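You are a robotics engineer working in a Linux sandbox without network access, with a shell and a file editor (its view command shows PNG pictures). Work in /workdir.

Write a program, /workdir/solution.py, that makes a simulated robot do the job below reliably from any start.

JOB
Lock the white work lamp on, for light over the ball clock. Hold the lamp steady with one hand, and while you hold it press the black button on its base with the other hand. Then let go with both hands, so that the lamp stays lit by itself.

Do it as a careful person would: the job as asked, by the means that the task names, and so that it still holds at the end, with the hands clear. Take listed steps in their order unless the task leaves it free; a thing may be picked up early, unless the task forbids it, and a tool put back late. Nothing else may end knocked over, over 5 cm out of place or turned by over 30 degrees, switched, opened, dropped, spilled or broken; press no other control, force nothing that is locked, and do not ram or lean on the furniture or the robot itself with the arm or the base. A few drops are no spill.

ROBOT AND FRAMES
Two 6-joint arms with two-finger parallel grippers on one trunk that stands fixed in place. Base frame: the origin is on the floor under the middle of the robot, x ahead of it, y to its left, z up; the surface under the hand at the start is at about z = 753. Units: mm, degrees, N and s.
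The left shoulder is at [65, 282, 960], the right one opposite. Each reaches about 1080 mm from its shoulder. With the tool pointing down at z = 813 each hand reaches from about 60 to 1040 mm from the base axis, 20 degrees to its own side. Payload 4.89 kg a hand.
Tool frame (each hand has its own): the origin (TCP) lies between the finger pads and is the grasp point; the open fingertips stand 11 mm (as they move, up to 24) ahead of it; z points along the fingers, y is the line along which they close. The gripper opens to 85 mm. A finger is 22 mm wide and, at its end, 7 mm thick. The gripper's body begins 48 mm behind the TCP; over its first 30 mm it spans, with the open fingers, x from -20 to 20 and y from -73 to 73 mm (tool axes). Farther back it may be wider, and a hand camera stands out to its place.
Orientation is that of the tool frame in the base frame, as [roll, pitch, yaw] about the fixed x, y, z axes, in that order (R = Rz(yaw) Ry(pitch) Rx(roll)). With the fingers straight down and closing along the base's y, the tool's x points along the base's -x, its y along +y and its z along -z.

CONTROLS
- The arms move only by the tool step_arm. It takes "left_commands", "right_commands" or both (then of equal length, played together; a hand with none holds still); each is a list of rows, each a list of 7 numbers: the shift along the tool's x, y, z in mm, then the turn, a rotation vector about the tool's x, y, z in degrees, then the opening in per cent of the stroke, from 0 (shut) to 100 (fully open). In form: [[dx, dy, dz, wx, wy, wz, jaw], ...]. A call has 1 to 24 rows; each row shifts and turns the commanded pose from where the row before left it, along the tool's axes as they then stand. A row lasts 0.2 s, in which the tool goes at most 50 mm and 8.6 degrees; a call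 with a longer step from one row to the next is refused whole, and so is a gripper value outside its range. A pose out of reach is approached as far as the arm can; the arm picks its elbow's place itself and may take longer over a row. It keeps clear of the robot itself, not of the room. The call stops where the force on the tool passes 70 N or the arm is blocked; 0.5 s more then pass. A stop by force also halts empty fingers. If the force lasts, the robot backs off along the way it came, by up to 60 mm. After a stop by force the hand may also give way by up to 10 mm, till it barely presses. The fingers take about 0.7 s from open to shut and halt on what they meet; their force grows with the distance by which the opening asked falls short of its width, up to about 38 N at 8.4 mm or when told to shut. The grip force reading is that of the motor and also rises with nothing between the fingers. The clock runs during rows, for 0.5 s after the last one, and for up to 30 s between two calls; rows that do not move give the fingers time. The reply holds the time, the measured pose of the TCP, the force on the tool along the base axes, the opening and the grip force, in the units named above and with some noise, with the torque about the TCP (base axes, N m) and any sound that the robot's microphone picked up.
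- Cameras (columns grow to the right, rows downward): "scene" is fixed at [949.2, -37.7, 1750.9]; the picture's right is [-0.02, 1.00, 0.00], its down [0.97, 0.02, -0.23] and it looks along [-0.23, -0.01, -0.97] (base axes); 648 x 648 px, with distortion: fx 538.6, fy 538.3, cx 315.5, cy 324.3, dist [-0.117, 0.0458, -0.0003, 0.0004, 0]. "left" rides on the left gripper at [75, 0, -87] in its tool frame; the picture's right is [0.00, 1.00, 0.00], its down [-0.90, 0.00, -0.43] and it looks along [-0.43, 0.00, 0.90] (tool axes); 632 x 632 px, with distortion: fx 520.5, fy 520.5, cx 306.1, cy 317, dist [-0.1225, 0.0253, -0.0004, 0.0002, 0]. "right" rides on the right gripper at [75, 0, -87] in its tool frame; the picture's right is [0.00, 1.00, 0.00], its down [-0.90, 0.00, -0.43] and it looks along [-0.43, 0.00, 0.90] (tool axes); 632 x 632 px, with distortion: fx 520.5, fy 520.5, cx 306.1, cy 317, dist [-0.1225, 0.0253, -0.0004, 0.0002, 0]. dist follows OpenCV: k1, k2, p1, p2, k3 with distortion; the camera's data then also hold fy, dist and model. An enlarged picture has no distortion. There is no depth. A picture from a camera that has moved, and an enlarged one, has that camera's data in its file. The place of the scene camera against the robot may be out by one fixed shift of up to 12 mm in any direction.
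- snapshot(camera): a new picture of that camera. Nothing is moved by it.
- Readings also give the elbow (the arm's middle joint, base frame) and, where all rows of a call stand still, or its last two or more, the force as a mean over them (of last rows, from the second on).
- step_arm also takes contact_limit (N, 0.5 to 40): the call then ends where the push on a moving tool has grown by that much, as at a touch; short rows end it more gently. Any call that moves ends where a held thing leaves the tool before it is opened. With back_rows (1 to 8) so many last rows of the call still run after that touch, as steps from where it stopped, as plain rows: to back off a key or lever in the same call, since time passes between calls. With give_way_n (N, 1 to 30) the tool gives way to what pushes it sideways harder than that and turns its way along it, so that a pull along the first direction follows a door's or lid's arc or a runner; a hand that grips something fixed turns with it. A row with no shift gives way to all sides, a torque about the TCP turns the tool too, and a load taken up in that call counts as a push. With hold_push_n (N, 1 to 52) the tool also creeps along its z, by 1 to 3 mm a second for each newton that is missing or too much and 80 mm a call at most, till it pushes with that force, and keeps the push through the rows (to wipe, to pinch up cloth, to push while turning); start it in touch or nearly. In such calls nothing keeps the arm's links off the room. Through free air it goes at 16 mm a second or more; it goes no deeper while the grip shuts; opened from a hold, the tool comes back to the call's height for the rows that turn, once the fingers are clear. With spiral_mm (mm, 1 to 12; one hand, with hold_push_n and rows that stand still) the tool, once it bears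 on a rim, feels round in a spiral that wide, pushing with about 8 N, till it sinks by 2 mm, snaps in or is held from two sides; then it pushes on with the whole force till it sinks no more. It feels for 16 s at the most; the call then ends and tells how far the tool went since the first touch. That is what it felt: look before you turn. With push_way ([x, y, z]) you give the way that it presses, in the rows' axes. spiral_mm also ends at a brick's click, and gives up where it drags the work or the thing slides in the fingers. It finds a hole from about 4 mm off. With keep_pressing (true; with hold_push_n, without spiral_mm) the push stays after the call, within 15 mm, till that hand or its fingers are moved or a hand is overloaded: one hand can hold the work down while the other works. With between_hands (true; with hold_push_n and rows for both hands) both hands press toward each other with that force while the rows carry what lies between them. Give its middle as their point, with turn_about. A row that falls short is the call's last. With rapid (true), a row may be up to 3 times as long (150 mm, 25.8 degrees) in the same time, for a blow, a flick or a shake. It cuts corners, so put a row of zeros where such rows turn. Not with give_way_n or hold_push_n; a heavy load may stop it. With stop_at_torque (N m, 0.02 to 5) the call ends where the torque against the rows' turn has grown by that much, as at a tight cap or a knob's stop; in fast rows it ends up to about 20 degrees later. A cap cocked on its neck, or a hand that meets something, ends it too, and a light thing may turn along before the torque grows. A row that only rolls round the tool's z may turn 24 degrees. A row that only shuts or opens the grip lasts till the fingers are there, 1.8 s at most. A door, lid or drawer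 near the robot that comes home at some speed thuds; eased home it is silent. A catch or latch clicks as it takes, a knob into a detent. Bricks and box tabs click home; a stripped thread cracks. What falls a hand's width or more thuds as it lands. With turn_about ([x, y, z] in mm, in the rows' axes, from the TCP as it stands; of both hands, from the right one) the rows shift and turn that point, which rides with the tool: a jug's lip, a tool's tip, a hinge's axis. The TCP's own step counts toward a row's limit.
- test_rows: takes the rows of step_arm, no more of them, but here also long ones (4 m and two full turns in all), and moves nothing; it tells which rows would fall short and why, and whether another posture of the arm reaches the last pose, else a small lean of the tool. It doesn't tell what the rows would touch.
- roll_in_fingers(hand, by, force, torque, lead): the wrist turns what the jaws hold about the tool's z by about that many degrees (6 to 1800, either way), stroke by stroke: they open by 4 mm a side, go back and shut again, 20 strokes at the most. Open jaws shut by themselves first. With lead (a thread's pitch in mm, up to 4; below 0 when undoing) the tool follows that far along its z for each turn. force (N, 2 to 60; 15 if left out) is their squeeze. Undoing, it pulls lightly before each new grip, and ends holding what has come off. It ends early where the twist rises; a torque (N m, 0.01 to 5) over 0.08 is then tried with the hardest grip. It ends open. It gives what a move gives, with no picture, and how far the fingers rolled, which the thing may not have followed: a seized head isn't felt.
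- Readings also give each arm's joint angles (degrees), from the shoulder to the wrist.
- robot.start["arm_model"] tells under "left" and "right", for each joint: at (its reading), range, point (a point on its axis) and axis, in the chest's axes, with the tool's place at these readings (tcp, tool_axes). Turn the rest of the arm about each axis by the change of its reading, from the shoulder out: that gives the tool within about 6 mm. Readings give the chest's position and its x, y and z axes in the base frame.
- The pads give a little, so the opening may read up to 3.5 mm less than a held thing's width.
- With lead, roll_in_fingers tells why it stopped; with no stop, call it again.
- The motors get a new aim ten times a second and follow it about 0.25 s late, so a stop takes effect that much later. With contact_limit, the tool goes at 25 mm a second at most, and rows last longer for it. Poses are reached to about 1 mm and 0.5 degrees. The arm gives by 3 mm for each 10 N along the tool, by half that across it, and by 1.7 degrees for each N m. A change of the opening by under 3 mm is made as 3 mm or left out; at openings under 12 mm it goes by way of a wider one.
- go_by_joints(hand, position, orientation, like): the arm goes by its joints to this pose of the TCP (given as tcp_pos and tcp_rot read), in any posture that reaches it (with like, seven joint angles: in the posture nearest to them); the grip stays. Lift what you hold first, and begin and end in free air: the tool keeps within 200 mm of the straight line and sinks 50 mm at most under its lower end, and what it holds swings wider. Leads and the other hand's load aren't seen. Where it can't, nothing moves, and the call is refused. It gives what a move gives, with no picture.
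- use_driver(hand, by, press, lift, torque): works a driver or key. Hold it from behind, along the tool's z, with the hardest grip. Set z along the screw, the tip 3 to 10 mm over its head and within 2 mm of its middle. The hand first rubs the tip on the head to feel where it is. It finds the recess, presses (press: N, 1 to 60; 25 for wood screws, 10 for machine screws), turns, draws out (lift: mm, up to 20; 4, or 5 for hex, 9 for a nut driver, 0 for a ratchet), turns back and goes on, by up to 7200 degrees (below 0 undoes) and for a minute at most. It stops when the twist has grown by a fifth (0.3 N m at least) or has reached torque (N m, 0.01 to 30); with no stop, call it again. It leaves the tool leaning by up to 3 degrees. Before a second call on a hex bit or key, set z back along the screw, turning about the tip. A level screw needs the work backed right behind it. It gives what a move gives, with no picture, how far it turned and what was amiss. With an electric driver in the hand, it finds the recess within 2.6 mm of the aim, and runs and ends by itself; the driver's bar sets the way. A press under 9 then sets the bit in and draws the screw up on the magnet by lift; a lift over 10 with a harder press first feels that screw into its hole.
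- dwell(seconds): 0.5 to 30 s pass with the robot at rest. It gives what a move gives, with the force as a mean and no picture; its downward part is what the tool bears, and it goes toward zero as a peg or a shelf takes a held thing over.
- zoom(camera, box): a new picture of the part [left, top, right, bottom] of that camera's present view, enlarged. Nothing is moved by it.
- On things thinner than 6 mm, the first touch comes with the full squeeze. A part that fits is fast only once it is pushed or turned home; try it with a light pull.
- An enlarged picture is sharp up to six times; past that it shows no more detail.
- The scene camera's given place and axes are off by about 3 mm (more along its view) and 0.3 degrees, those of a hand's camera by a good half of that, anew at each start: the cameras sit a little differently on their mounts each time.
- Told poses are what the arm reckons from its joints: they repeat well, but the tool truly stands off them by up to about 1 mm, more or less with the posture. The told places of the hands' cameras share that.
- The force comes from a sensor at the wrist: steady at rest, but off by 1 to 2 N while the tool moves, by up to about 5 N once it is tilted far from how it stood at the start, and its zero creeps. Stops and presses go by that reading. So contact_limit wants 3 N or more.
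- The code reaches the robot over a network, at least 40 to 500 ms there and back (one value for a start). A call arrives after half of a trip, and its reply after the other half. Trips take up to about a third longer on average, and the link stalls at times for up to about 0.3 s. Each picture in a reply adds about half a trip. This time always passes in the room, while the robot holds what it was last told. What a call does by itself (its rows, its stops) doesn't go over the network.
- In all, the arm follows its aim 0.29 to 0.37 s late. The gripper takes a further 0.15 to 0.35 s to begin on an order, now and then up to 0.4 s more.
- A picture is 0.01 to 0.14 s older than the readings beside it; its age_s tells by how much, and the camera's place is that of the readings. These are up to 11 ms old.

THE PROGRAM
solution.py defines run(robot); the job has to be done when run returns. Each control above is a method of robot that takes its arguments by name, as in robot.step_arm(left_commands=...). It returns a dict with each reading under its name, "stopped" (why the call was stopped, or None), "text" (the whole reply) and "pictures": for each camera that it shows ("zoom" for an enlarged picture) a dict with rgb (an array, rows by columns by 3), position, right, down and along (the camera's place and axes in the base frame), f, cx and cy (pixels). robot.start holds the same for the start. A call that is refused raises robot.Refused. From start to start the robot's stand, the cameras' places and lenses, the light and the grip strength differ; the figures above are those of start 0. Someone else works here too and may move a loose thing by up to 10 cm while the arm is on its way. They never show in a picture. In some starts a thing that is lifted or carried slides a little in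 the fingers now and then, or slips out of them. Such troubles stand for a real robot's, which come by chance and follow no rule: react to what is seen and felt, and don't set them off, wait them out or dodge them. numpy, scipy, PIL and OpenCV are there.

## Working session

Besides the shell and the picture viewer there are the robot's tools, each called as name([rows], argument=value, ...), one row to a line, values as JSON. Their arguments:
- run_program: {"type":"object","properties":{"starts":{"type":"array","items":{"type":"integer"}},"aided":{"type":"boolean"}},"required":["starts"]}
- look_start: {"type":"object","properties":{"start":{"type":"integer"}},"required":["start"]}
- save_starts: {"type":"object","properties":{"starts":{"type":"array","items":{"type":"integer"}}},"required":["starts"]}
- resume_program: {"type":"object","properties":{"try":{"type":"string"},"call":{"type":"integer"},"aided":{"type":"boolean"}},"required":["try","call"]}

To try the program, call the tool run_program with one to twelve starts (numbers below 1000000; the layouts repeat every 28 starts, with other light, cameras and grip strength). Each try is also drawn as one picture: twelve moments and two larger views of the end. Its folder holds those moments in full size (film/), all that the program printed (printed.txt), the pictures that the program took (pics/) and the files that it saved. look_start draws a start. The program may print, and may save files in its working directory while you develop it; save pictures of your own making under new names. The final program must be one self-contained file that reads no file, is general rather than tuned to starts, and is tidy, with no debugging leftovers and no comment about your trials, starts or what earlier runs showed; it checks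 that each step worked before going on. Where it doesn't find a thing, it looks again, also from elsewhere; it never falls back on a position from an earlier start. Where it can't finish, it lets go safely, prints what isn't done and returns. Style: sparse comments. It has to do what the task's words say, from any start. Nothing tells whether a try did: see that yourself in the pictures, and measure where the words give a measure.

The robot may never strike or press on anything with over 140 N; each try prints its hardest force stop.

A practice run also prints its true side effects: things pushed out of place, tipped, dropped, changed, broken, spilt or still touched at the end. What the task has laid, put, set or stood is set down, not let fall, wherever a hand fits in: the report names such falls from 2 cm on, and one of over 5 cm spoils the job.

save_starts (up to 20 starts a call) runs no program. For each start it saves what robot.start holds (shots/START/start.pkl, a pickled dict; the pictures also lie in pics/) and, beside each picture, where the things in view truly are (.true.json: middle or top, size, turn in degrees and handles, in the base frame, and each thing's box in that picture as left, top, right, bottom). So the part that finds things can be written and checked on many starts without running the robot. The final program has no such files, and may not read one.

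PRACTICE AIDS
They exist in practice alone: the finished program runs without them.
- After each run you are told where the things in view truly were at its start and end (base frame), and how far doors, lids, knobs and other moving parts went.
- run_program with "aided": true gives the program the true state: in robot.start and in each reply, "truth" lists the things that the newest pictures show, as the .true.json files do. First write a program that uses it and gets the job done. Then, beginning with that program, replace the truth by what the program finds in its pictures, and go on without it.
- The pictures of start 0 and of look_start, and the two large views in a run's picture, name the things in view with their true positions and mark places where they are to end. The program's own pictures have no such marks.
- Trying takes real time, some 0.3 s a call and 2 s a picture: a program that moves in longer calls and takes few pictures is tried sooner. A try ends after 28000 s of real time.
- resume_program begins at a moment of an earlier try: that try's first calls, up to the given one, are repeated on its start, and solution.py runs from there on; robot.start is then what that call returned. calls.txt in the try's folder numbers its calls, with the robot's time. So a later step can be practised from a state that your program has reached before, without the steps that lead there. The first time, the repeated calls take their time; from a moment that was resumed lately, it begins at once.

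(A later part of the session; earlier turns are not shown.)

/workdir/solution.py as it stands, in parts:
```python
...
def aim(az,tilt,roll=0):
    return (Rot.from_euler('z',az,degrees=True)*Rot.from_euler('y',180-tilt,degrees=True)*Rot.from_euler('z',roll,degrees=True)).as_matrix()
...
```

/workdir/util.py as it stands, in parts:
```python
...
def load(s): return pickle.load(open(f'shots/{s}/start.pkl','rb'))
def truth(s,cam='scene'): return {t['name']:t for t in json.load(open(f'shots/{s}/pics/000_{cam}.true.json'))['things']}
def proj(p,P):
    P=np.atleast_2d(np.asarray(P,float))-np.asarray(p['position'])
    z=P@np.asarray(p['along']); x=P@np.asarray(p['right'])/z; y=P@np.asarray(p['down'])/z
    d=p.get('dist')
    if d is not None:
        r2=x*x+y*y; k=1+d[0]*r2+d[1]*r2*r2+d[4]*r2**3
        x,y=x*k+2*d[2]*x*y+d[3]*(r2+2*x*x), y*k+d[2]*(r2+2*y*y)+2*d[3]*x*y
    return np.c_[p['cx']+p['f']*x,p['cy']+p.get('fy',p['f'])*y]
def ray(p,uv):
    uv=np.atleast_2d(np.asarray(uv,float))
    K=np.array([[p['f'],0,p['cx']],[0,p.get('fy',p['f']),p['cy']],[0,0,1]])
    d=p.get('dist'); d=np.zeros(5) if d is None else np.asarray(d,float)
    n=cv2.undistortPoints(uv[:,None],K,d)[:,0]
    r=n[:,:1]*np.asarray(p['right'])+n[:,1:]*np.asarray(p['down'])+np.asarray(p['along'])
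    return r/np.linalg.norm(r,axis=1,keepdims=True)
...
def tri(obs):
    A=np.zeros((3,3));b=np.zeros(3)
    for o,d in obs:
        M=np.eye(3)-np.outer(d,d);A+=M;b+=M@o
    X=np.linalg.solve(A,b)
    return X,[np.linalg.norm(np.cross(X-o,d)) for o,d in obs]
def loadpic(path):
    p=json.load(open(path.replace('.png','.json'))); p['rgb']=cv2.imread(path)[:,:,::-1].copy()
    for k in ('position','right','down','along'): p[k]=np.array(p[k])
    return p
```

run_program(starts=[0])

```text
start 0: the program ran to its end; ended at 17 s after 21 calls; force stops 0; side effects: none; picture: runs/003_start0/film.png
truly, at the start (base frame, mm): work lamp middle [820.0, 9.0, 955.0], turned -90.0 degrees; work lamp button middle [873.0, -27.0, 790.0], slid to -0.0 (shut 0.0, open 2.0); soldering iron middle [640.0, -265.0, 787.0], turned 0.0 degrees; soldering station switch middle [650.0, -411.0, 818.0], turned to -9.0 degrees (shut -9.0, open 9.0); teal jumper wire middle [714.0, 197.0, 755.0]; white jumper wire middle [705.0, 187.0, 756.0]; ping pong ball middle [720.0, 400.0, 751.0], turned -80.0 degrees; blue jumper wire middle [702.0, 191.0, 753.0]; yellow jumper wire middle [701.0, 194.0, 749.0]; ping pong ball middle [765.0, 258.0, 755.0], turned -104.0 degrees; white jumper wire middle [796.0, 234.0, 776.0]; purple jumper wire middle [797.0, 231.0, 775.0]; soldering station middle [715.0, -375.0, 797.0], turned -90.0 degrees; orange jumper wire middle [799.0, 234.0, 773.0]; ping pong ball middle [753.0, 208.0, 755.0], turned -104.0 degrees; blue dish middle [615.0, 400.0, 731.0], turned -90.0 degrees
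truly, at the end (base frame, mm): work lamp middle [820.0, 9.0, 955.0], turned -90.0 degrees; work lamp button middle [873.0, -27.0, 790.0], slid to -0.0 (shut 0.0, open 2.0); soldering iron middle [640.0, -265.0, 787.0], turned 0.0 degrees; green carrier board middle [545.0, -155.0, 757.0], turned -86.0 degrees; brass wool pot middle [665.0, -185.0, 763.0], turned -90.0 degrees; bare copper lead middle [605.0, -130.0, 754.0], turned -70.0 degrees; iron rest middle [650.0, -265.0, 775.0], turned -90.0 degrees; offcut tin middle [635.0, -45.0, 761.0], turned -84.0 degrees; sleeve offcut middle [648.0, -50.0, 757.0], turned -70.0 degrees; sleeve offcut middle [635.0, -45.0, 757.0], turned -84.0 degrees; sleeve offcut middle [622.0, -40.0, 757.0], turned -98.0 degrees; yellow jumper wire middle [771.0, 125.0, 803.0]; teal clock wire controller plug middle [775.0, 77.0, 803.0], turned -158.0 degrees; white jumper wire middle [772.0, 132.0, 797.0]; blue enable wire controller plug middle [779.0, 79.0, 803.0], turned -158.0 degrees; teal jumper wire middle [778.0, 135.0, 802.0]
truly, parts that move: work lamp button slides from 0 (shut) to 2 (open) mm: -0 at the start, -0 to -0 on the way, -0 at the end; soldering station switch turns from -9 (shut) to 9 (open) degrees: -9 at the start, -9 to -9 on the way, -9 at the end; clock socket switch turns from -9 (shut) to 9 (open) degrees: 9 at the start, 9 to 9 on the way, 9 at the end; minute button slides from 0 (shut) to 1 (open) mm: -0 at the start, -0 to -0 on the way, -0 at the end; hour button slides from 0 (shut) to 1 (open) mm: -0 at the start, -0 to -0 on the way, -0 at the end
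l's z of: [140.0, -210.0]
right joints allow a turn about the tool's z of: [210.0, -130.0]
chest position: [-0.1, 0.2, 960.2]
chest axes: [[1.0, 0.0, 0.0], [0.0, 1.0, -0.0001], [0.0, 0.0001, 1.0]] []
clock: 11.1
left_tcp_pos: [600.4, 149.9, 1000.2]
left_tcp_rot: [-179.7, 59.9, 105.9]
left_force: [1.9, 0.1, 1.6]
left_moment: [0.18, 0.34, -0.1]
left_gripper_width: 85.1
left_grasp_force: 0.0
left_joint angles: [-7.9, 12.8, 0.0, 121.8, 147.5, 31.0, -74.8]
left_elbow: [154.0, 426.1, 1374.0]
right_tcp_pos: [599.5, -169.6, 930.2]
right_tcp_rot: [-180.0, -0.1, 179.8]
right_force: [0.2, 0.3, 0.1]
right_moment: [-0.03, 0.03, 0.01]
right_gripper_width: 0.0
right_grasp_force: 29.3
right_joint angles: [11.9, 18.8, 0.0, 100.2, 118.9, 90.0, 12.0]
right_elbow: [193.2, -385.2, 1361.8]
left joints allow a turn about the tool's z of: [100.0, -250.0]
right joints allow a turn about the tool's z of: [160.0, -180.0]
chest position: [-0.2, 0.1, 960.2]
chest axes: [[1.0, 0.0, 0.0], [0.0, 1.0, 0.0], [0.0, 0.0, 1.0]] []
clock: 12.9
left_tcp_pos: [599.7, 99.2, 960.6]
left_tcp_rot: [179.1, 64.7, 88.7]
left_force: [0.3, -0.5, 1.4]
left_moment: [0.18, 0.14, 0.11]
left_gripper_width: 85.1
left_grasp_force: 0.1
left_joint angles: [-3.4, 21.8, 0.0, 113.2, 127.1, 25.5, -99.1]
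left_elbow: [217.8, 421.8, 1355.0]
right_tcp_pos: [599.9, -169.6, 930.1]
right_tcp_rot: [-180.0, -0.1, 179.9]
right_force: [0.5, 0.1, -0.3]
right_moment: [-0.01, 0.07, 0.0]
right_gripper_width: 0.0
right_grasp_force: 29.5
right_joint angles: [11.9, 18.9, 0.0, 100.1, 118.8, 90.0, 12.0]
right_elbow: [193.2, -385.2, 1361.8]
left joints allow a turn about the tool's z of: [70.0, -270.0]
chest position: [-0.1, 0.1, 960.2]
chest axes: [[1.0, -0.0001, 0.0], [0.0001, 1.0, 0.0], [0.0, 0.0, 1.0]] []
clock: 17.1
left_tcp_pos: [599.7, 99.2, 960.6]
left_tcp_rot: [179.2, 64.7, 88.9]
left_force: [0.1, -0.3, 1.4]
left_moment: [0.16, 0.14, 0.13]
left_gripper_width: 85.1
left_grasp_force: 0.2
left_joint angles: [-3.4, 21.7, 0.0, 113.3, 127.4, 25.6, -98.8]
left_elbow: [217.8, 421.8, 1355.0]
right_tcp_pos: [599.9, -169.5, 930.1]
right_tcp_rot: [180.0, -0.2, 89.9]
right_force: [0.2, 0.0, -0.1]
right_moment: [0.01, 0.03, -0.01]
right_gripper_width: 0.0
right_grasp_force: 28.9
right_joint angles: [11.8, 18.8, 0.0, 100.3, 119.1, 89.9, 101.9]
right_elbow: [192.1, -385.1, 1362.0]
right joints allow a turn about the tool's z of: [70.0, -270.0]
chest position: [-0.1, 0.1, 960.2]
chest axes: [[1.0, 0.0, 0.0], [0.0, 1.0, 0.0], [0.0, 0.0, 1.0]] []
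```

```bash
cd /workdir; ls runs/003_start0 runs/003_start0/pics; cat runs/003_start0/calls.txt | cut -c1-150; cat > mont.py <<'E'
import sys,cv2,numpy as np
out=sys.argv[1];cols=int(sys.argv[2]);sz=int(sys.argv[3]);T=[]
for f in sys.argv[4:]:
    im=cv2.imread(f); im=(255*(im/255.)**0.65).astype(np.uint8); im=cv2.resize(im,(sz,sz),interpolation=cv2.INTER_AREA if sz<im.shape[0] else cv2.INTER_CUBIC)
    cv2.putText(im,f.split('/')[1][-12:]+' '+f.split('/')[-1][:-4],(5,18),0,0.55,(0,255,255),1); T.append(im)
while len(T)%cols: T.append(T[0]*0)
cv2.imwrite(out,np.vstack([np.hstack(T[i:i+cols]) for i in range(0,len(T),cols)]))
E
python mont.py v/a.png 3 632 $(ls runs/003_start0/pics/*.png | grep -v scene | grep -v 000_)
```

```text
runs/003_start0:
calls.txt
film
film.png
pics
printed.txt
solution.py

runs/003_start0/pics:
000_left.json
000_left.png
000_right.json
000_right.png
000_scene.json
000_scene.png
002_left.json
002_left.png
003_right.json
003_right.png
004_scene.json
004_scene.png
005_zoom.json
005_zoom.png
007_left.json
007_left.png
008_right.json
008_right.png
009_scene.json
009_scene.png
010_zoom.json
010_zoom.png
013_left.json
013_left.png
014_right.json
014_right.png
016_scene.json
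016_scene.png
018_left.json
018_left.png
019_scene.json
019_scene.png
021_left.json
021_left.png
022_scene.json
022_scene.png
1 3.4 s step_arm
2 3.5 s snapshot
3 3.7 s snapshot
4 3.9 s snapshot
5 4.0 s zoom
6 5.8 s step_arm
7 5.9 s snapshot
8 6.1 s snapshot
9 6.2 s snapshot
10 6.4 s zoom
11 8.2 s step_arm
12 11.1 s step_arm
13 11.2 s snapshot
14 11.4 s snapshot
15 11.5 s snapshot
16 12.9 s step_arm
17 13.0 s snapshot
18 13.2 s snapshot
19 17.1 s step_arm
20 17.2 s snapshot
21 17.4 s snapshot
```

View /workdir/v/a.png

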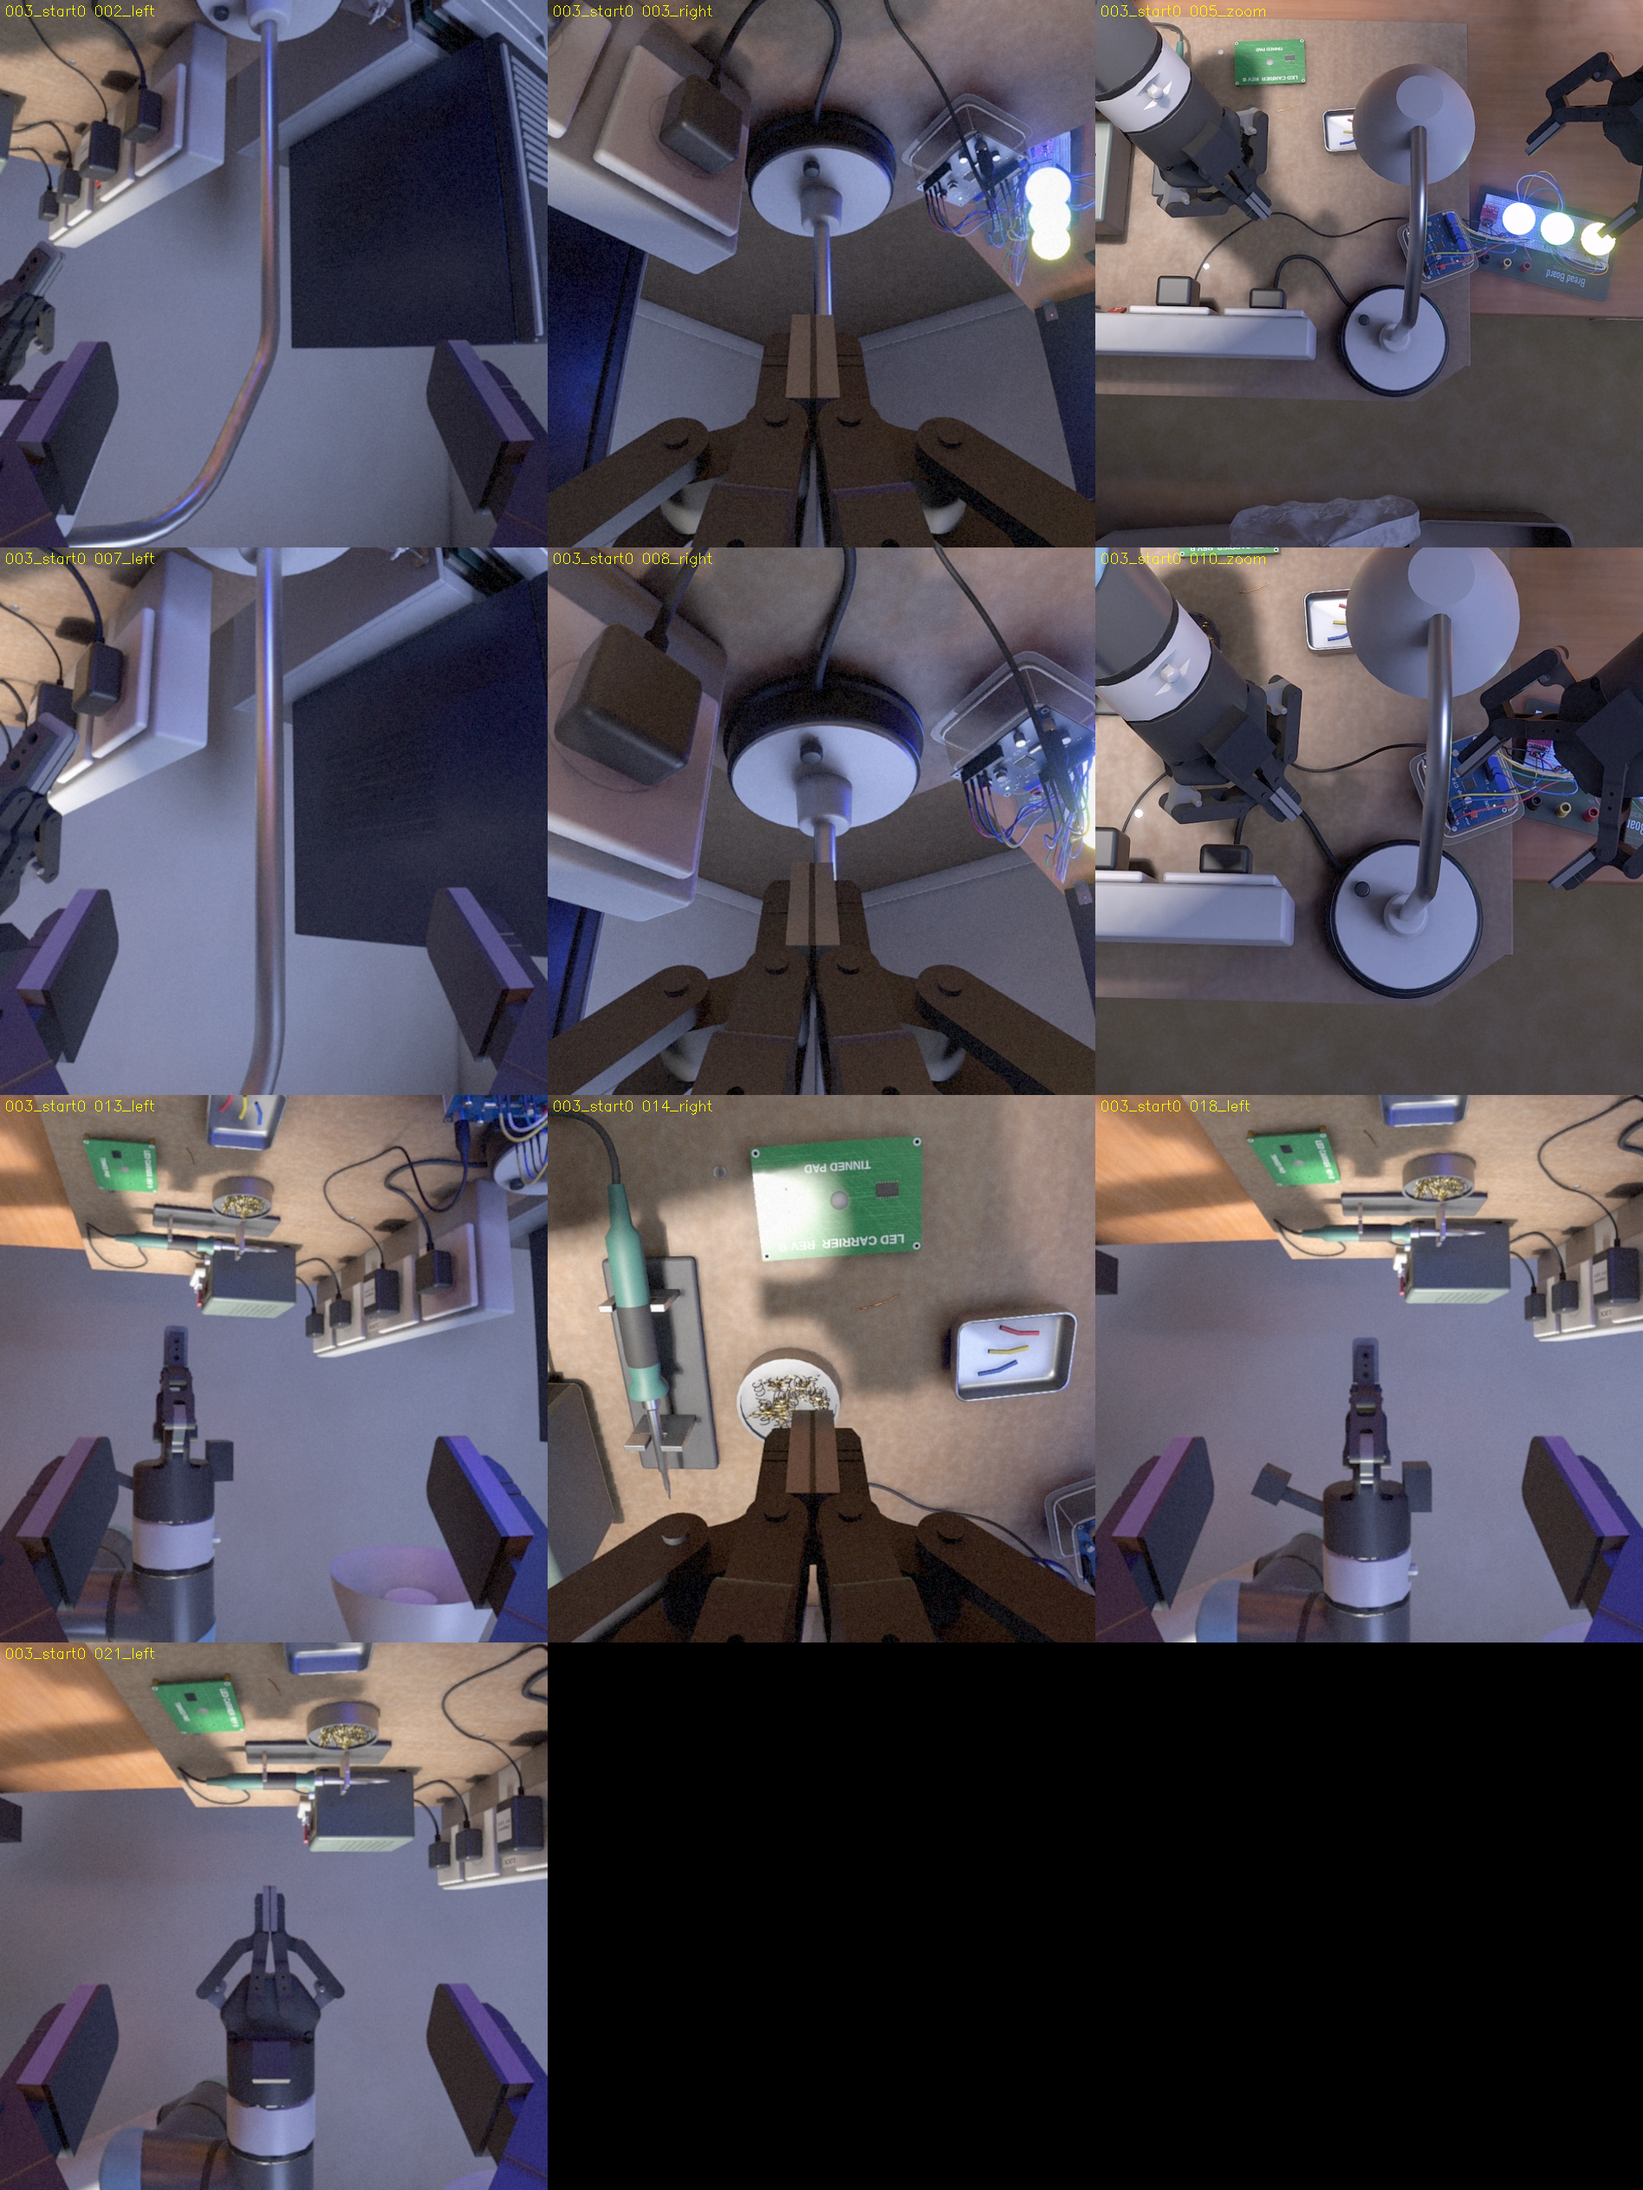

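```bash
cd /workdir; cat >> util.py <<'E'
def rectify(p,o,u,v,ru,rv,s=3,grid=20,gam=0.6):
    U,V=np.meshgrid(np.arange(ru[0],ru[1],1/s),np.arange(rv[1],rv[0],-1/s))
    P=np.asarray(o,float)+U.reshape(-1,1)*np.asarray(u,float)+V.reshape(-1,1)*np.asarray(v,float)
    m=proj(p,P).astype(np.float32).reshape(*U.shape,2)
    im=cv2.remap(p['rgb'][:,:,::-1].copy(),m,None,cv2.INTER_CUBIC); im=(255*(im/255.)**gam).astype(np.uint8)
    if grid:
        ov=im.copy()
        for a in range(int(np.ceil(ru[0]/grid)*grid),ru[1],grid):
            x=int((a-ru[0])*s); cv2.line(ov,(x,0),(x,im.shape[0]),(0,255,255),1); cv2.putText(im,str(a),(x+1,12),0,0.4,(0,255,255)); cv2.putText(ov,str(a),(x+1,12),0,0.4,(0,255,255))
        for a in range(int(np.ceil(rv[0]/grid)*grid),rv[1],grid):
            y=int((rv[1]-a)*s); cv2.line(ov,(0,y),(im.shape[1],y),(0,255,255),1); cv2.putText(im,str(a),(1,y-1),0,0.4,(0,255,255)); cv2.putText(ov,str(a),(1,y-1),0,0.4,(0,255,255))
        im=cv2.addWeighted(im,.75,ov,.25,0)
    return im
E
python - <<'E'
from util import *
d='runs/003_start0/pics/'
a=rectify(loadpic(d+'018_left.png'),[599.9,-169.6,930.1],[1,0,0],[0,0,1],(-130,100),(-40,220))
b=rectify(loadpic(d+'021_left.png'),[599.9,-169.6,930.1],[1,0,0],[0,0,1],(-100,100),(-40,220))
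c=rectify(loadpic(d+'002_left.png'),[893,9,0],[1,0,0],[0,0,1],(-180,50),(900,1160))
cv2.imwrite('v/a.png',np.hstack([a,b,c]))
a=rectify(loadpic(d+'008_right.png'),[893,9,785],[1,0,0],[0,1,0],(-80,80),(-80,80),s=5,grid=10)
b=rectify(loadpic(d+'003_right.png'),[893,9,785],[1,0,0],[0,1,0],(-80,80),(-80,80),s=5,grid=10)
cv2.imwrite('v/b.png',np.hstack([a,b]))
def T(*o): 
    X,e=tri([(loadpic(d+n+'.png')['position'],ray(loadpic(d+n+'.png'),[[(u*8/7)%632,(v*8/7)%632]])[0]) for n,u,v in o]); return X.round(1),np.round(e,1)
print('strip top back',T(('002_left',226,166),('007_left',209,752),('003_right',706,277),('008_right',655,930)))
print('strip top front',T(('002_left',189,157),('007_left',152,744),('003_right',742,262),('008_right',698,916)))
print('plate top corner',T(('002_left',184,141),('007_left',146,735),('003_right',728,243),('008_right',694,884)))
E
```

```text
strip top back (array([919.7, -82.2, 887.5]), array([0.7, 0.7, 0.5, 0.5]))
strip top front (array([882.6, -85. , 890.1]), array([1. , 2. , 2.1, 0.8]))
plate top corner (array([881.9, -91.8, 879. ]), array([6.5, 3.1, 5.9, 1.5]))
```

View /workdir/v/a.png

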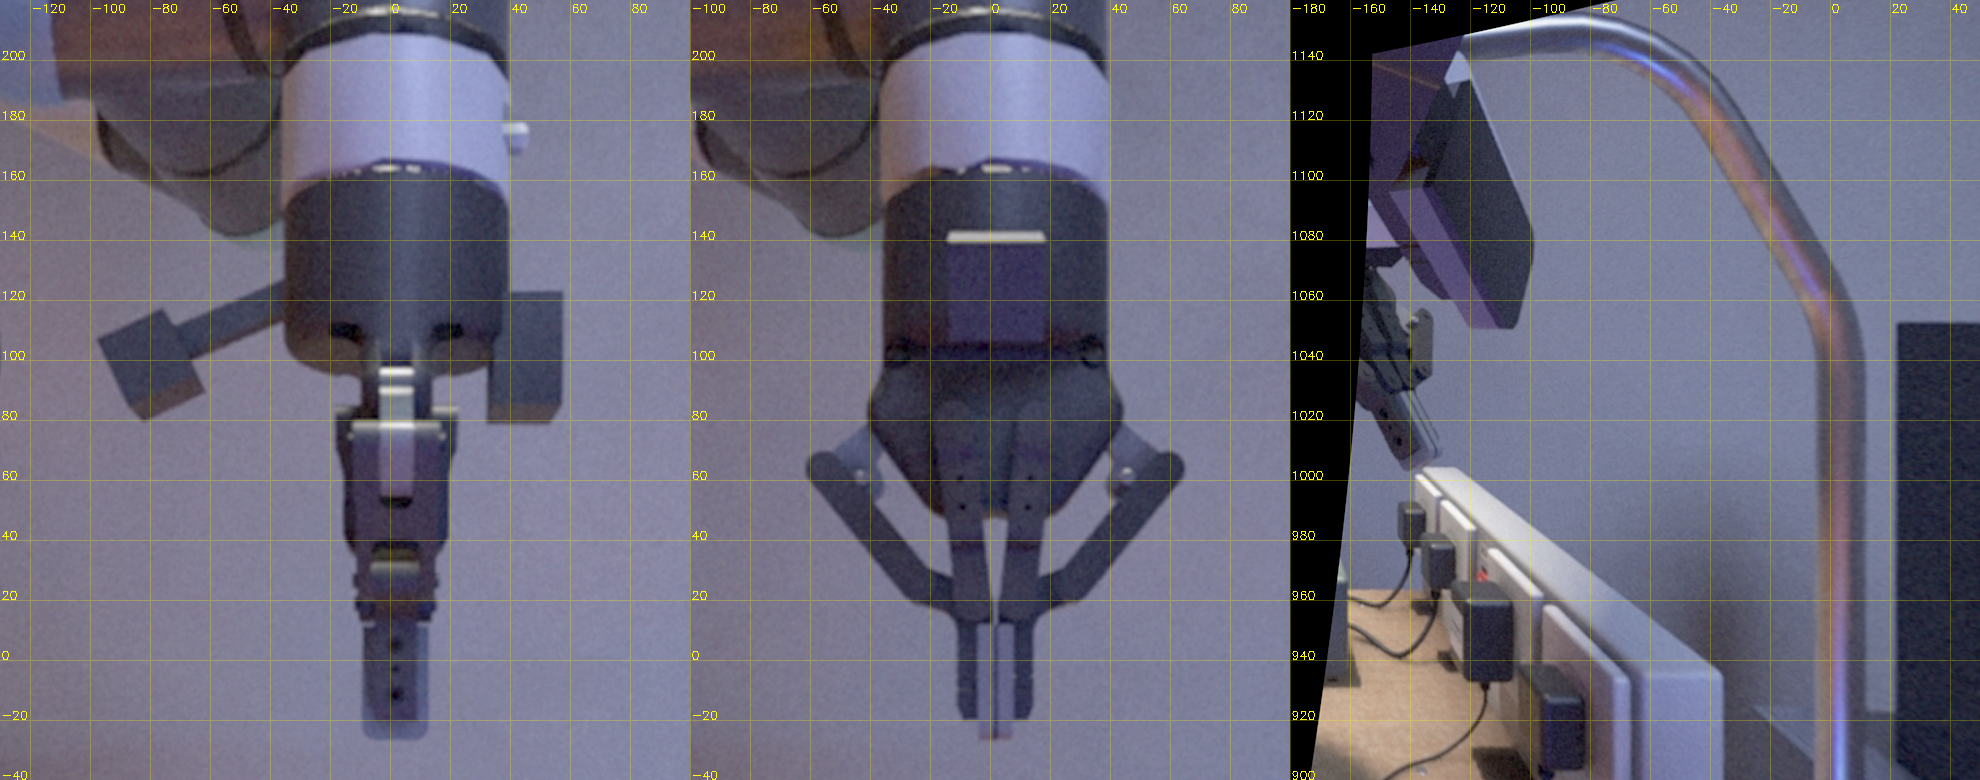

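View /workdir/v/b.png

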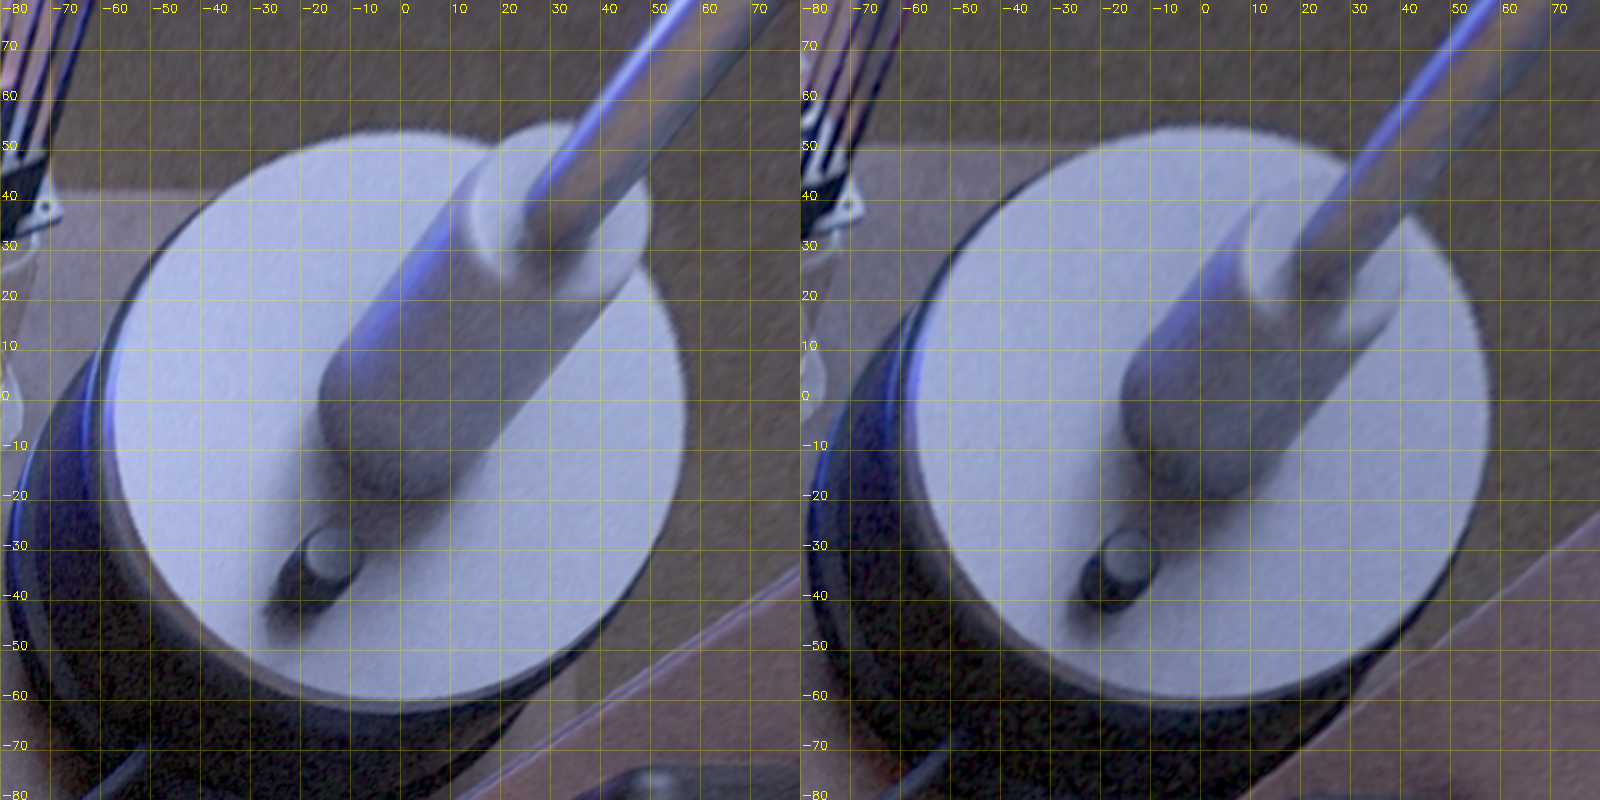

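```bash
cd /workdir; cat > plan.py <<'E'
from util import *; from kin import *
import itertools
st=load(0)
def line(a,b,r,n=None):
    a,b=np.array(a,float),np.array(b,float); n=n or max(2,int(np.linalg.norm(b-a)/max(r*.7,3))+1)
    return np.c_[np.linspace(a,b,n),np.full(n,r)]
def boxs(lo,hi,r=3,s=8):
    g=[np.linspace(l+r,h-r,max(2,int((h-l)/s)+1)) for l,h in zip(lo,hi)]
    P=np.array(list(itertools.product(*g))); return np.c_[P,np.full(len(P),r)]
def gripper(w):
    S=[]; k=w/85
    tip=25-14*k**2
    for s in (1,-1):
        for x in (-7,7):
            S.append(line([x,s*(w/2+3.5),tip-4],[x,s*(w/2+3.5),tip-38],4)); S.append(line([x,s*(w/2+9),tip-10],[x,s*(w/2+9),tip-38],4))
        for x in (-9,9):
            S.append(line([x,s*(w/2+12),tip-44],[x,s*(57+10*k),-65-20*k],7))
            S.append(line([x*1.4,s*(w/2+8),tip-44],[x*1.4,s*13,-78],7))
        S.append(line([0,s*(57+10*k),-65-20*k],[0,s*30,-85],7))
    S.append(boxs([-20,-22,-80],[20,22,-48],6,12)); S.append(boxs([-20,-42,-100],[20,42,-72],8,14))
    S.append(line([0,0,-125],[0,0,-250],40)); 
    a=np.linspace(0,2*np.pi,12,endpoint=False); S.append(np.c_[28*np.cos(a),28*np.sin(a),0*a-105,0*a+10])
    S.append(boxs([-58,-17,-124],[-33,17,-78],4,10))
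    S.append([[80,0,-98,24]]); S.append(line([38,0,-120],[75,0,-103],9))
    return np.vstack(S)
G={0:gripper(0),14:gripper(14),85:gripper(85),50:gripper(50)}
def body(hand,p,R,w,q0=None):
    q,e=ik(st,hand,p,R,q0); _,_,P,A=fk(st,hand,q)
    g=G[w].copy(); g[:,:3]=g[:,:3]@R.T+p
    w2=p-242*R[:,2]; w1=P[5]; a=(w2-w1)/100
    f=P[4]; 
    S=[g,line(w2,w2-20*R[:,2],42),line(w1-20*a,w2,42),line(w1,f+(f-w1)*.15,42),line(f,P[3],44),line(P[3],P[3]+(w1-f),60)]
    return np.vstack(S),q,e
def dbox(P,lo,hi):
    d=np.maximum(np.array(lo)-P,P-np.array(hi)); return np.linalg.norm(np.maximum(d,0),axis=1)+np.minimum(d.max(1),0)
def dcyl(P,c,r,z0,z1):
    d=np.c_[np.hypot(P[:,0]-c[0],P[:,1]-c[1])-r,np.maximum(z0-P[:,2],P[:,2]-z1)]; return np.linalg.norm(np.maximum(d,0),axis=1)+np.minimum(d.max(1),0)
NECK=np.vstack([line([893,9,1050],[850,9,1125],8),line([850,9,1125],[815,9,1148],8),line([815,9,1148],[750,9,1146],8)])
def env(S,dx,skip=(),lamp=(0,0)):
    P=S[:,:3]-[dx,0,0]; L=P-[*lamp,0]
    D=dict(strip=dbox(P,[877,-560,753],[922,-82,891]),plug=dbox(P,[847,-153,800],[888,-113,862]),adapter=dbox(P,[835,-252,800],[888,-212,870]),
      station=dbox(P,[650,-430,753],[777,-320,842]),ctrl=dbox(P,[735,5,753],[835,150,812]),cab=dbox(P,[680,480,700],[850,800,1010]),wall=P[:,1]+560,
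      stem=dcyl(L,[893,9],7.5,783,1050),collar=dcyl(L,[893,9],17,783,815),shade=dcyl(L,[732,9],52,1075,1157),
      neck=(np.linalg.norm(L[:,None]-NECK[None,:,:3],axis=2)-8).min(1))
    return {k:round(float((v-S[:,3]).min())) for k,v in D.items() if k not in skip}
def press_pose(az,tilt,roll,dx):
    R=aim(az,tilt,roll); c=np.array([7*np.sign(-R[2,0]),3*np.clip(-R[2,1]*20,-1,1),21]); 
    return np.array([873+dx,-27,791+4])-R@c,R
def pair(A,B): return round(float((np.linalg.norm(A[:,None,:3]-B[None,:,:3],axis=2)-A[:,None,3]-B[None,:,3]).min()))
if __name__=='__main__':
    res=[]
    for az in range(-10,81,10):
      for tilt in range(20,56,5):
        for roll in (-45,-30,-15,0,15,30,45):
            p,R=press_pose(az,tilt,roll,100); S,q,e=body('right',p,R,0,[12,70,0,35,130,70,-30])
            if e>1: continue
            d=env(S,100,('collar',)); res.append((min(d.values()),az,tilt,roll,round(q[3]),{k:v for k,v in d.items() if v<45}))
    res.sort(key=lambda x:-x[0])
    for r in res[:30]: print(r)
E
time python plan.py
```

```text
(19, 20, 40, 45, 49, {'strip': 19, 'plug': 24, 'ctrl': 23, 'stem': 22, 'shade': 35})
(18, 10, 40, 0, 47, {'strip': 23, 'plug': 18, 'ctrl': 19, 'stem': 18, 'shade': 21})
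(18, 10, 40, 15, 47, {'strip': 28, 'plug': 20, 'ctrl': 20, 'stem': 18, 'shade': 20})
(18, 10, 40, 45, 48, {'strip': 28, 'plug': 37, 'ctrl': 18, 'stem': 22, 'shade': 22})
(18, 20, 50, 30, 55, {'strip': 28, 'plug': 19, 'station': 43, 'ctrl': 18, 'stem': 22})
(17, 0, 40, 45, 45, {'strip': 36, 'ctrl': 18, 'stem': 20, 'shade': 17})
(17, 10, 45, 0, 51, {'strip': 27, 'plug': 18, 'ctrl': 17, 'stem': 19, 'shade': 41})
(17, 20, 45, 30, 52, {'strip': 26, 'plug': 17, 'ctrl': 22, 'stem': 21})
(17, 20, 55, 30, 57, {'strip': 30, 'plug': 21, 'station': 28, 'ctrl': 17, 'stem': 23})
(16, 0, 40, 0, 44, {'strip': 31, 'plug': 28, 'ctrl': 16, 'stem': 19, 'shade': 17})
(16, 10, 40, -15, 47, {'strip': 17, 'plug': 16, 'ctrl': 19, 'stem': 19, 'shade': 21})
(16, 10, 45, -15, 51, {'strip': 23, 'plug': 17, 'ctrl': 16, 'stem': 20, 'shade': 40})
(16, 20, 50, -45, 55, {'strip': 19, 'plug': 30, 'ctrl': 16, 'stem': 19})
(15, 0, 40, -15, 44, {'strip': 26, 'plug': 27, 'ctrl': 15, 'stem': 19, 'shade': 16})
(15, 20, 45, 45, 53, {'strip': 26, 'plug': 25, 'ctrl': 15, 'stem': 23})
(15, 20, 50, -30, 55, {'strip': 17, 'plug': 15, 'station': 44, 'ctrl': 17, 'stem': 19})
(15, 20, 55, 15, 56, {'strip': 29, 'plug': 15, 'station': 30, 'ctrl': 20, 'stem': 21})
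(14, -10, 40, 45, 40, {'strip': 37, 'ctrl': 18, 'stem': 14, 'shade': 17})
(14, 10, 40, -45, 47, {'strip': 14, 'plug': 39, 'ctrl': 17, 'stem': 17, 'shade': 20})
(14, 10, 40, 30, 47, {'strip': 28, 'plug': 28, 'ctrl': 14, 'stem': 21, 'shade': 21})
(14, 10, 45, -30, 51, {'strip': 20, 'plug': 24, 'ctrl': 14, 'stem': 19, 'shade': 40})
(14, 10, 45, 15, 51, {'strip': 32, 'plug': 24, 'ctrl': 14, 'stem': 19, 'shade': 40})
(14, 10, 50, 0, 53, {'strip': 31, 'plug': 21, 'ctrl': 14, 'stem': 20})
(14, 20, 40, 30, 49, {'strip': 20, 'plug': 14, 'ctrl': 27, 'stem': 20, 'shade': 34})
(13, 0, 40, -30, 44, {'strip': 21, 'plug': 31, 'ctrl': 13, 'stem': 18, 'shade': 16})
(13, 10, 50, -15, 53, {'strip': 28, 'plug': 20, 'ctrl': 13, 'stem': 21})
(13, 20, 35, 45, 44, {'strip': 13, 'plug': 21, 'ctrl': 29, 'stem': 22, 'shade': 18})
(13, 20, 55, -30, 56, {'strip': 23, 'plug': 13, 'station': 30, 'ctrl': 13, 'stem': 20})
(12, -10, 40, -15, 39, {'strip': 34, 'plug': 38, 'ctrl': 12, 'stem': 19, 'shade': 16})
(12, 0, 40, -45, 44, {'strip': 22, 'plug': 42, 'ctrl': 12, 'stem': 17, 'shade': 17})
real	0m15.318s
user	0m15.126s
sys	0m0.324s
```

```bash
cd /workdir; python - <<'E'
from util import *
d='runs/003_start0/pics/'
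T=[]
for n in ['003_right','008_right','010_zoom']:
    T.append(rectify(loadpic(d+n+'.png'),[0,0,783],[1,0,0],[0,1,0],(700,960),(-170,170),s=2.5,grid=20))
cv2.imwrite('v/a.png',np.hstack(T))
import glob
seen={}
for f in glob.glob('shots/*/pics/*.true.json'):
    s=int(f.split('/')[1]); dx=truth(s)['work lamp']['centre'][0]-820
    for t in json.load(open(f))['things']:
        c=np.array(t['centre'])-[dx,0,0]
        if abs(c[1])<170 and c[0]>690 or c[1]>450: seen[t['name']]=(c.tolist(),t.get('size'),t.get('yaw'),t.get('foot_top_z'),t.get('top_z'),(np.array(t['corners'])-[dx,0,0]).tolist() if 'corners' in t else '')
for k,v in seen.items(): print(k,v)
E
```

```text
work lamp ([820.0, 9.0, 955.0], [132.0, 278.0, 403.0], -90.0, [753.0, 1156.0], None, '')
work lamp button ([873.0, -27.0, 790.0], None, None, None, None, '')
yellow jumper wire ([771.0, 125.0, 803.0], None, None, None, 832.0, [[771.0, 163.0, 787.0], [770.0, 164.0, 775.0], [761.0, 71.0, 811.0], [761.0, 71.0, 815.0]])
clock cord ([778.0, -114.0, 778.0], None, None, None, 846.0, [[857.0, -232.0, 800.0], [764.0, 35.0, 824.0], [764.0, 35.0, 824.0], [807.0, -225.0, 755.0]])
teal jumper wire ([778.0, 135.0, 802.0], None, None, None, 824.0, [[775.0, 77.0, 816.0], [776.0, 166.0, 796.0], [764.0, 160.0, 747.0], [775.0, 77.0, 811.0]])
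white jumper wire ([772.0, 132.0, 797.0], None, None, None, 827.0, [[765.0, 73.0, 815.0], [774.0, 172.0, 784.0], [771.0, 172.0, 773.0], [765.0, 73.0, 811.0]])
blue jumper wire ([784.0, 125.0, 799.0], None, None, None, 827.0, [[779.0, 79.0, 815.0], [787.0, 149.0, 792.0], [762.0, 153.0, 747.0], [779.0, 79.0, 815.0]])
yellow data wire controller plug ([761.0, 71.0, 803.0], [2.0, 2.0, 17.0], -158.0, [795.0, 812.0], None, '')
top right parts cabinet drawer ([765.0, 564.0, 968.0], None, None, None, None, '')
work lamp plug ([868.0, -133.0, 841.0], [38.0, 40.0, 43.0], -90.0, [821.0, 861.0], None, '')
white latch wire controller plug ([765.0, 73.0, 803.0], [2.0, 2.0, 17.0], -158.0, [795.0, 812.0], None, '')
tester contact slider ([497.0, 478.0, 745.0], None, None, None, None, '')
cell tester ([515.0, 510.0, 733.0], [100.0, 72.0, 27.0], -90.0, [720.0, 747.0], None, '')
ping pong ball ([742.0, 161.0, 755.0], [40.0, 40.0, 40.0], -104.0, [735.0, 775.0], None, '')
second right parts cabinet drawer ([765.0, 564.0, 895.0], None, None, None, None, '')
```

View /workdir/v/a.png

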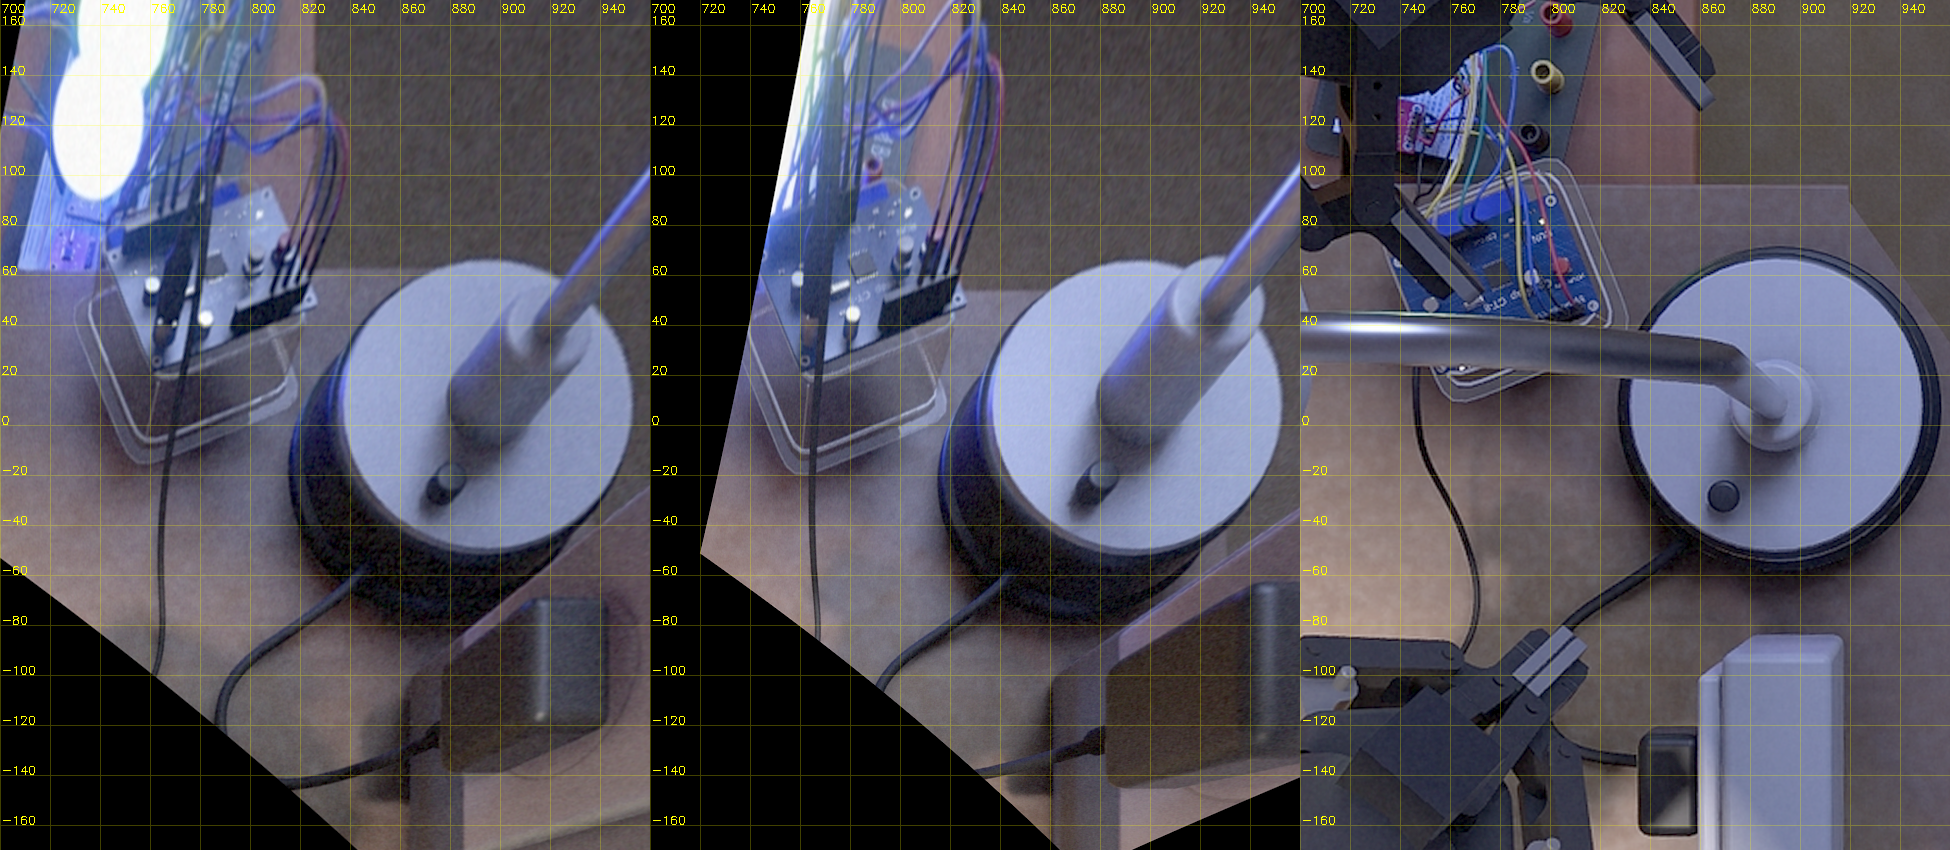

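```bash
cd /workdir; python - <<'E'
from util import *
d='runs/003_start0/pics/'
a=rectify(loadpic(d+'013_left.png'),[766,0,0],[0,1,0],[0,0,1],(-170,110),(740,880),s=3.3,grid=20)
b=rectify(load(10)['pictures']['scene'],[866,0,0],[0,1,0],[0,0,1],(-170,110),(740,880),s=3.3,grid=20)
c=rectify(load(38)['pictures']['scene'],[866,0,0],[0,1,0],[0,0,1],(-170,110),(740,880),s=3.3,grid=20)
e=rectify(load(18)['pictures']['scene'],[866,0,0],[0,1,0],[0,0,1],(-170,110),(740,880),s=3.3,grid=20)
cv2.imwrite('v/a.png',np.vstack([np.hstack([a,b]),np.hstack([c,e])]))
E
```

```text
(no output)
```

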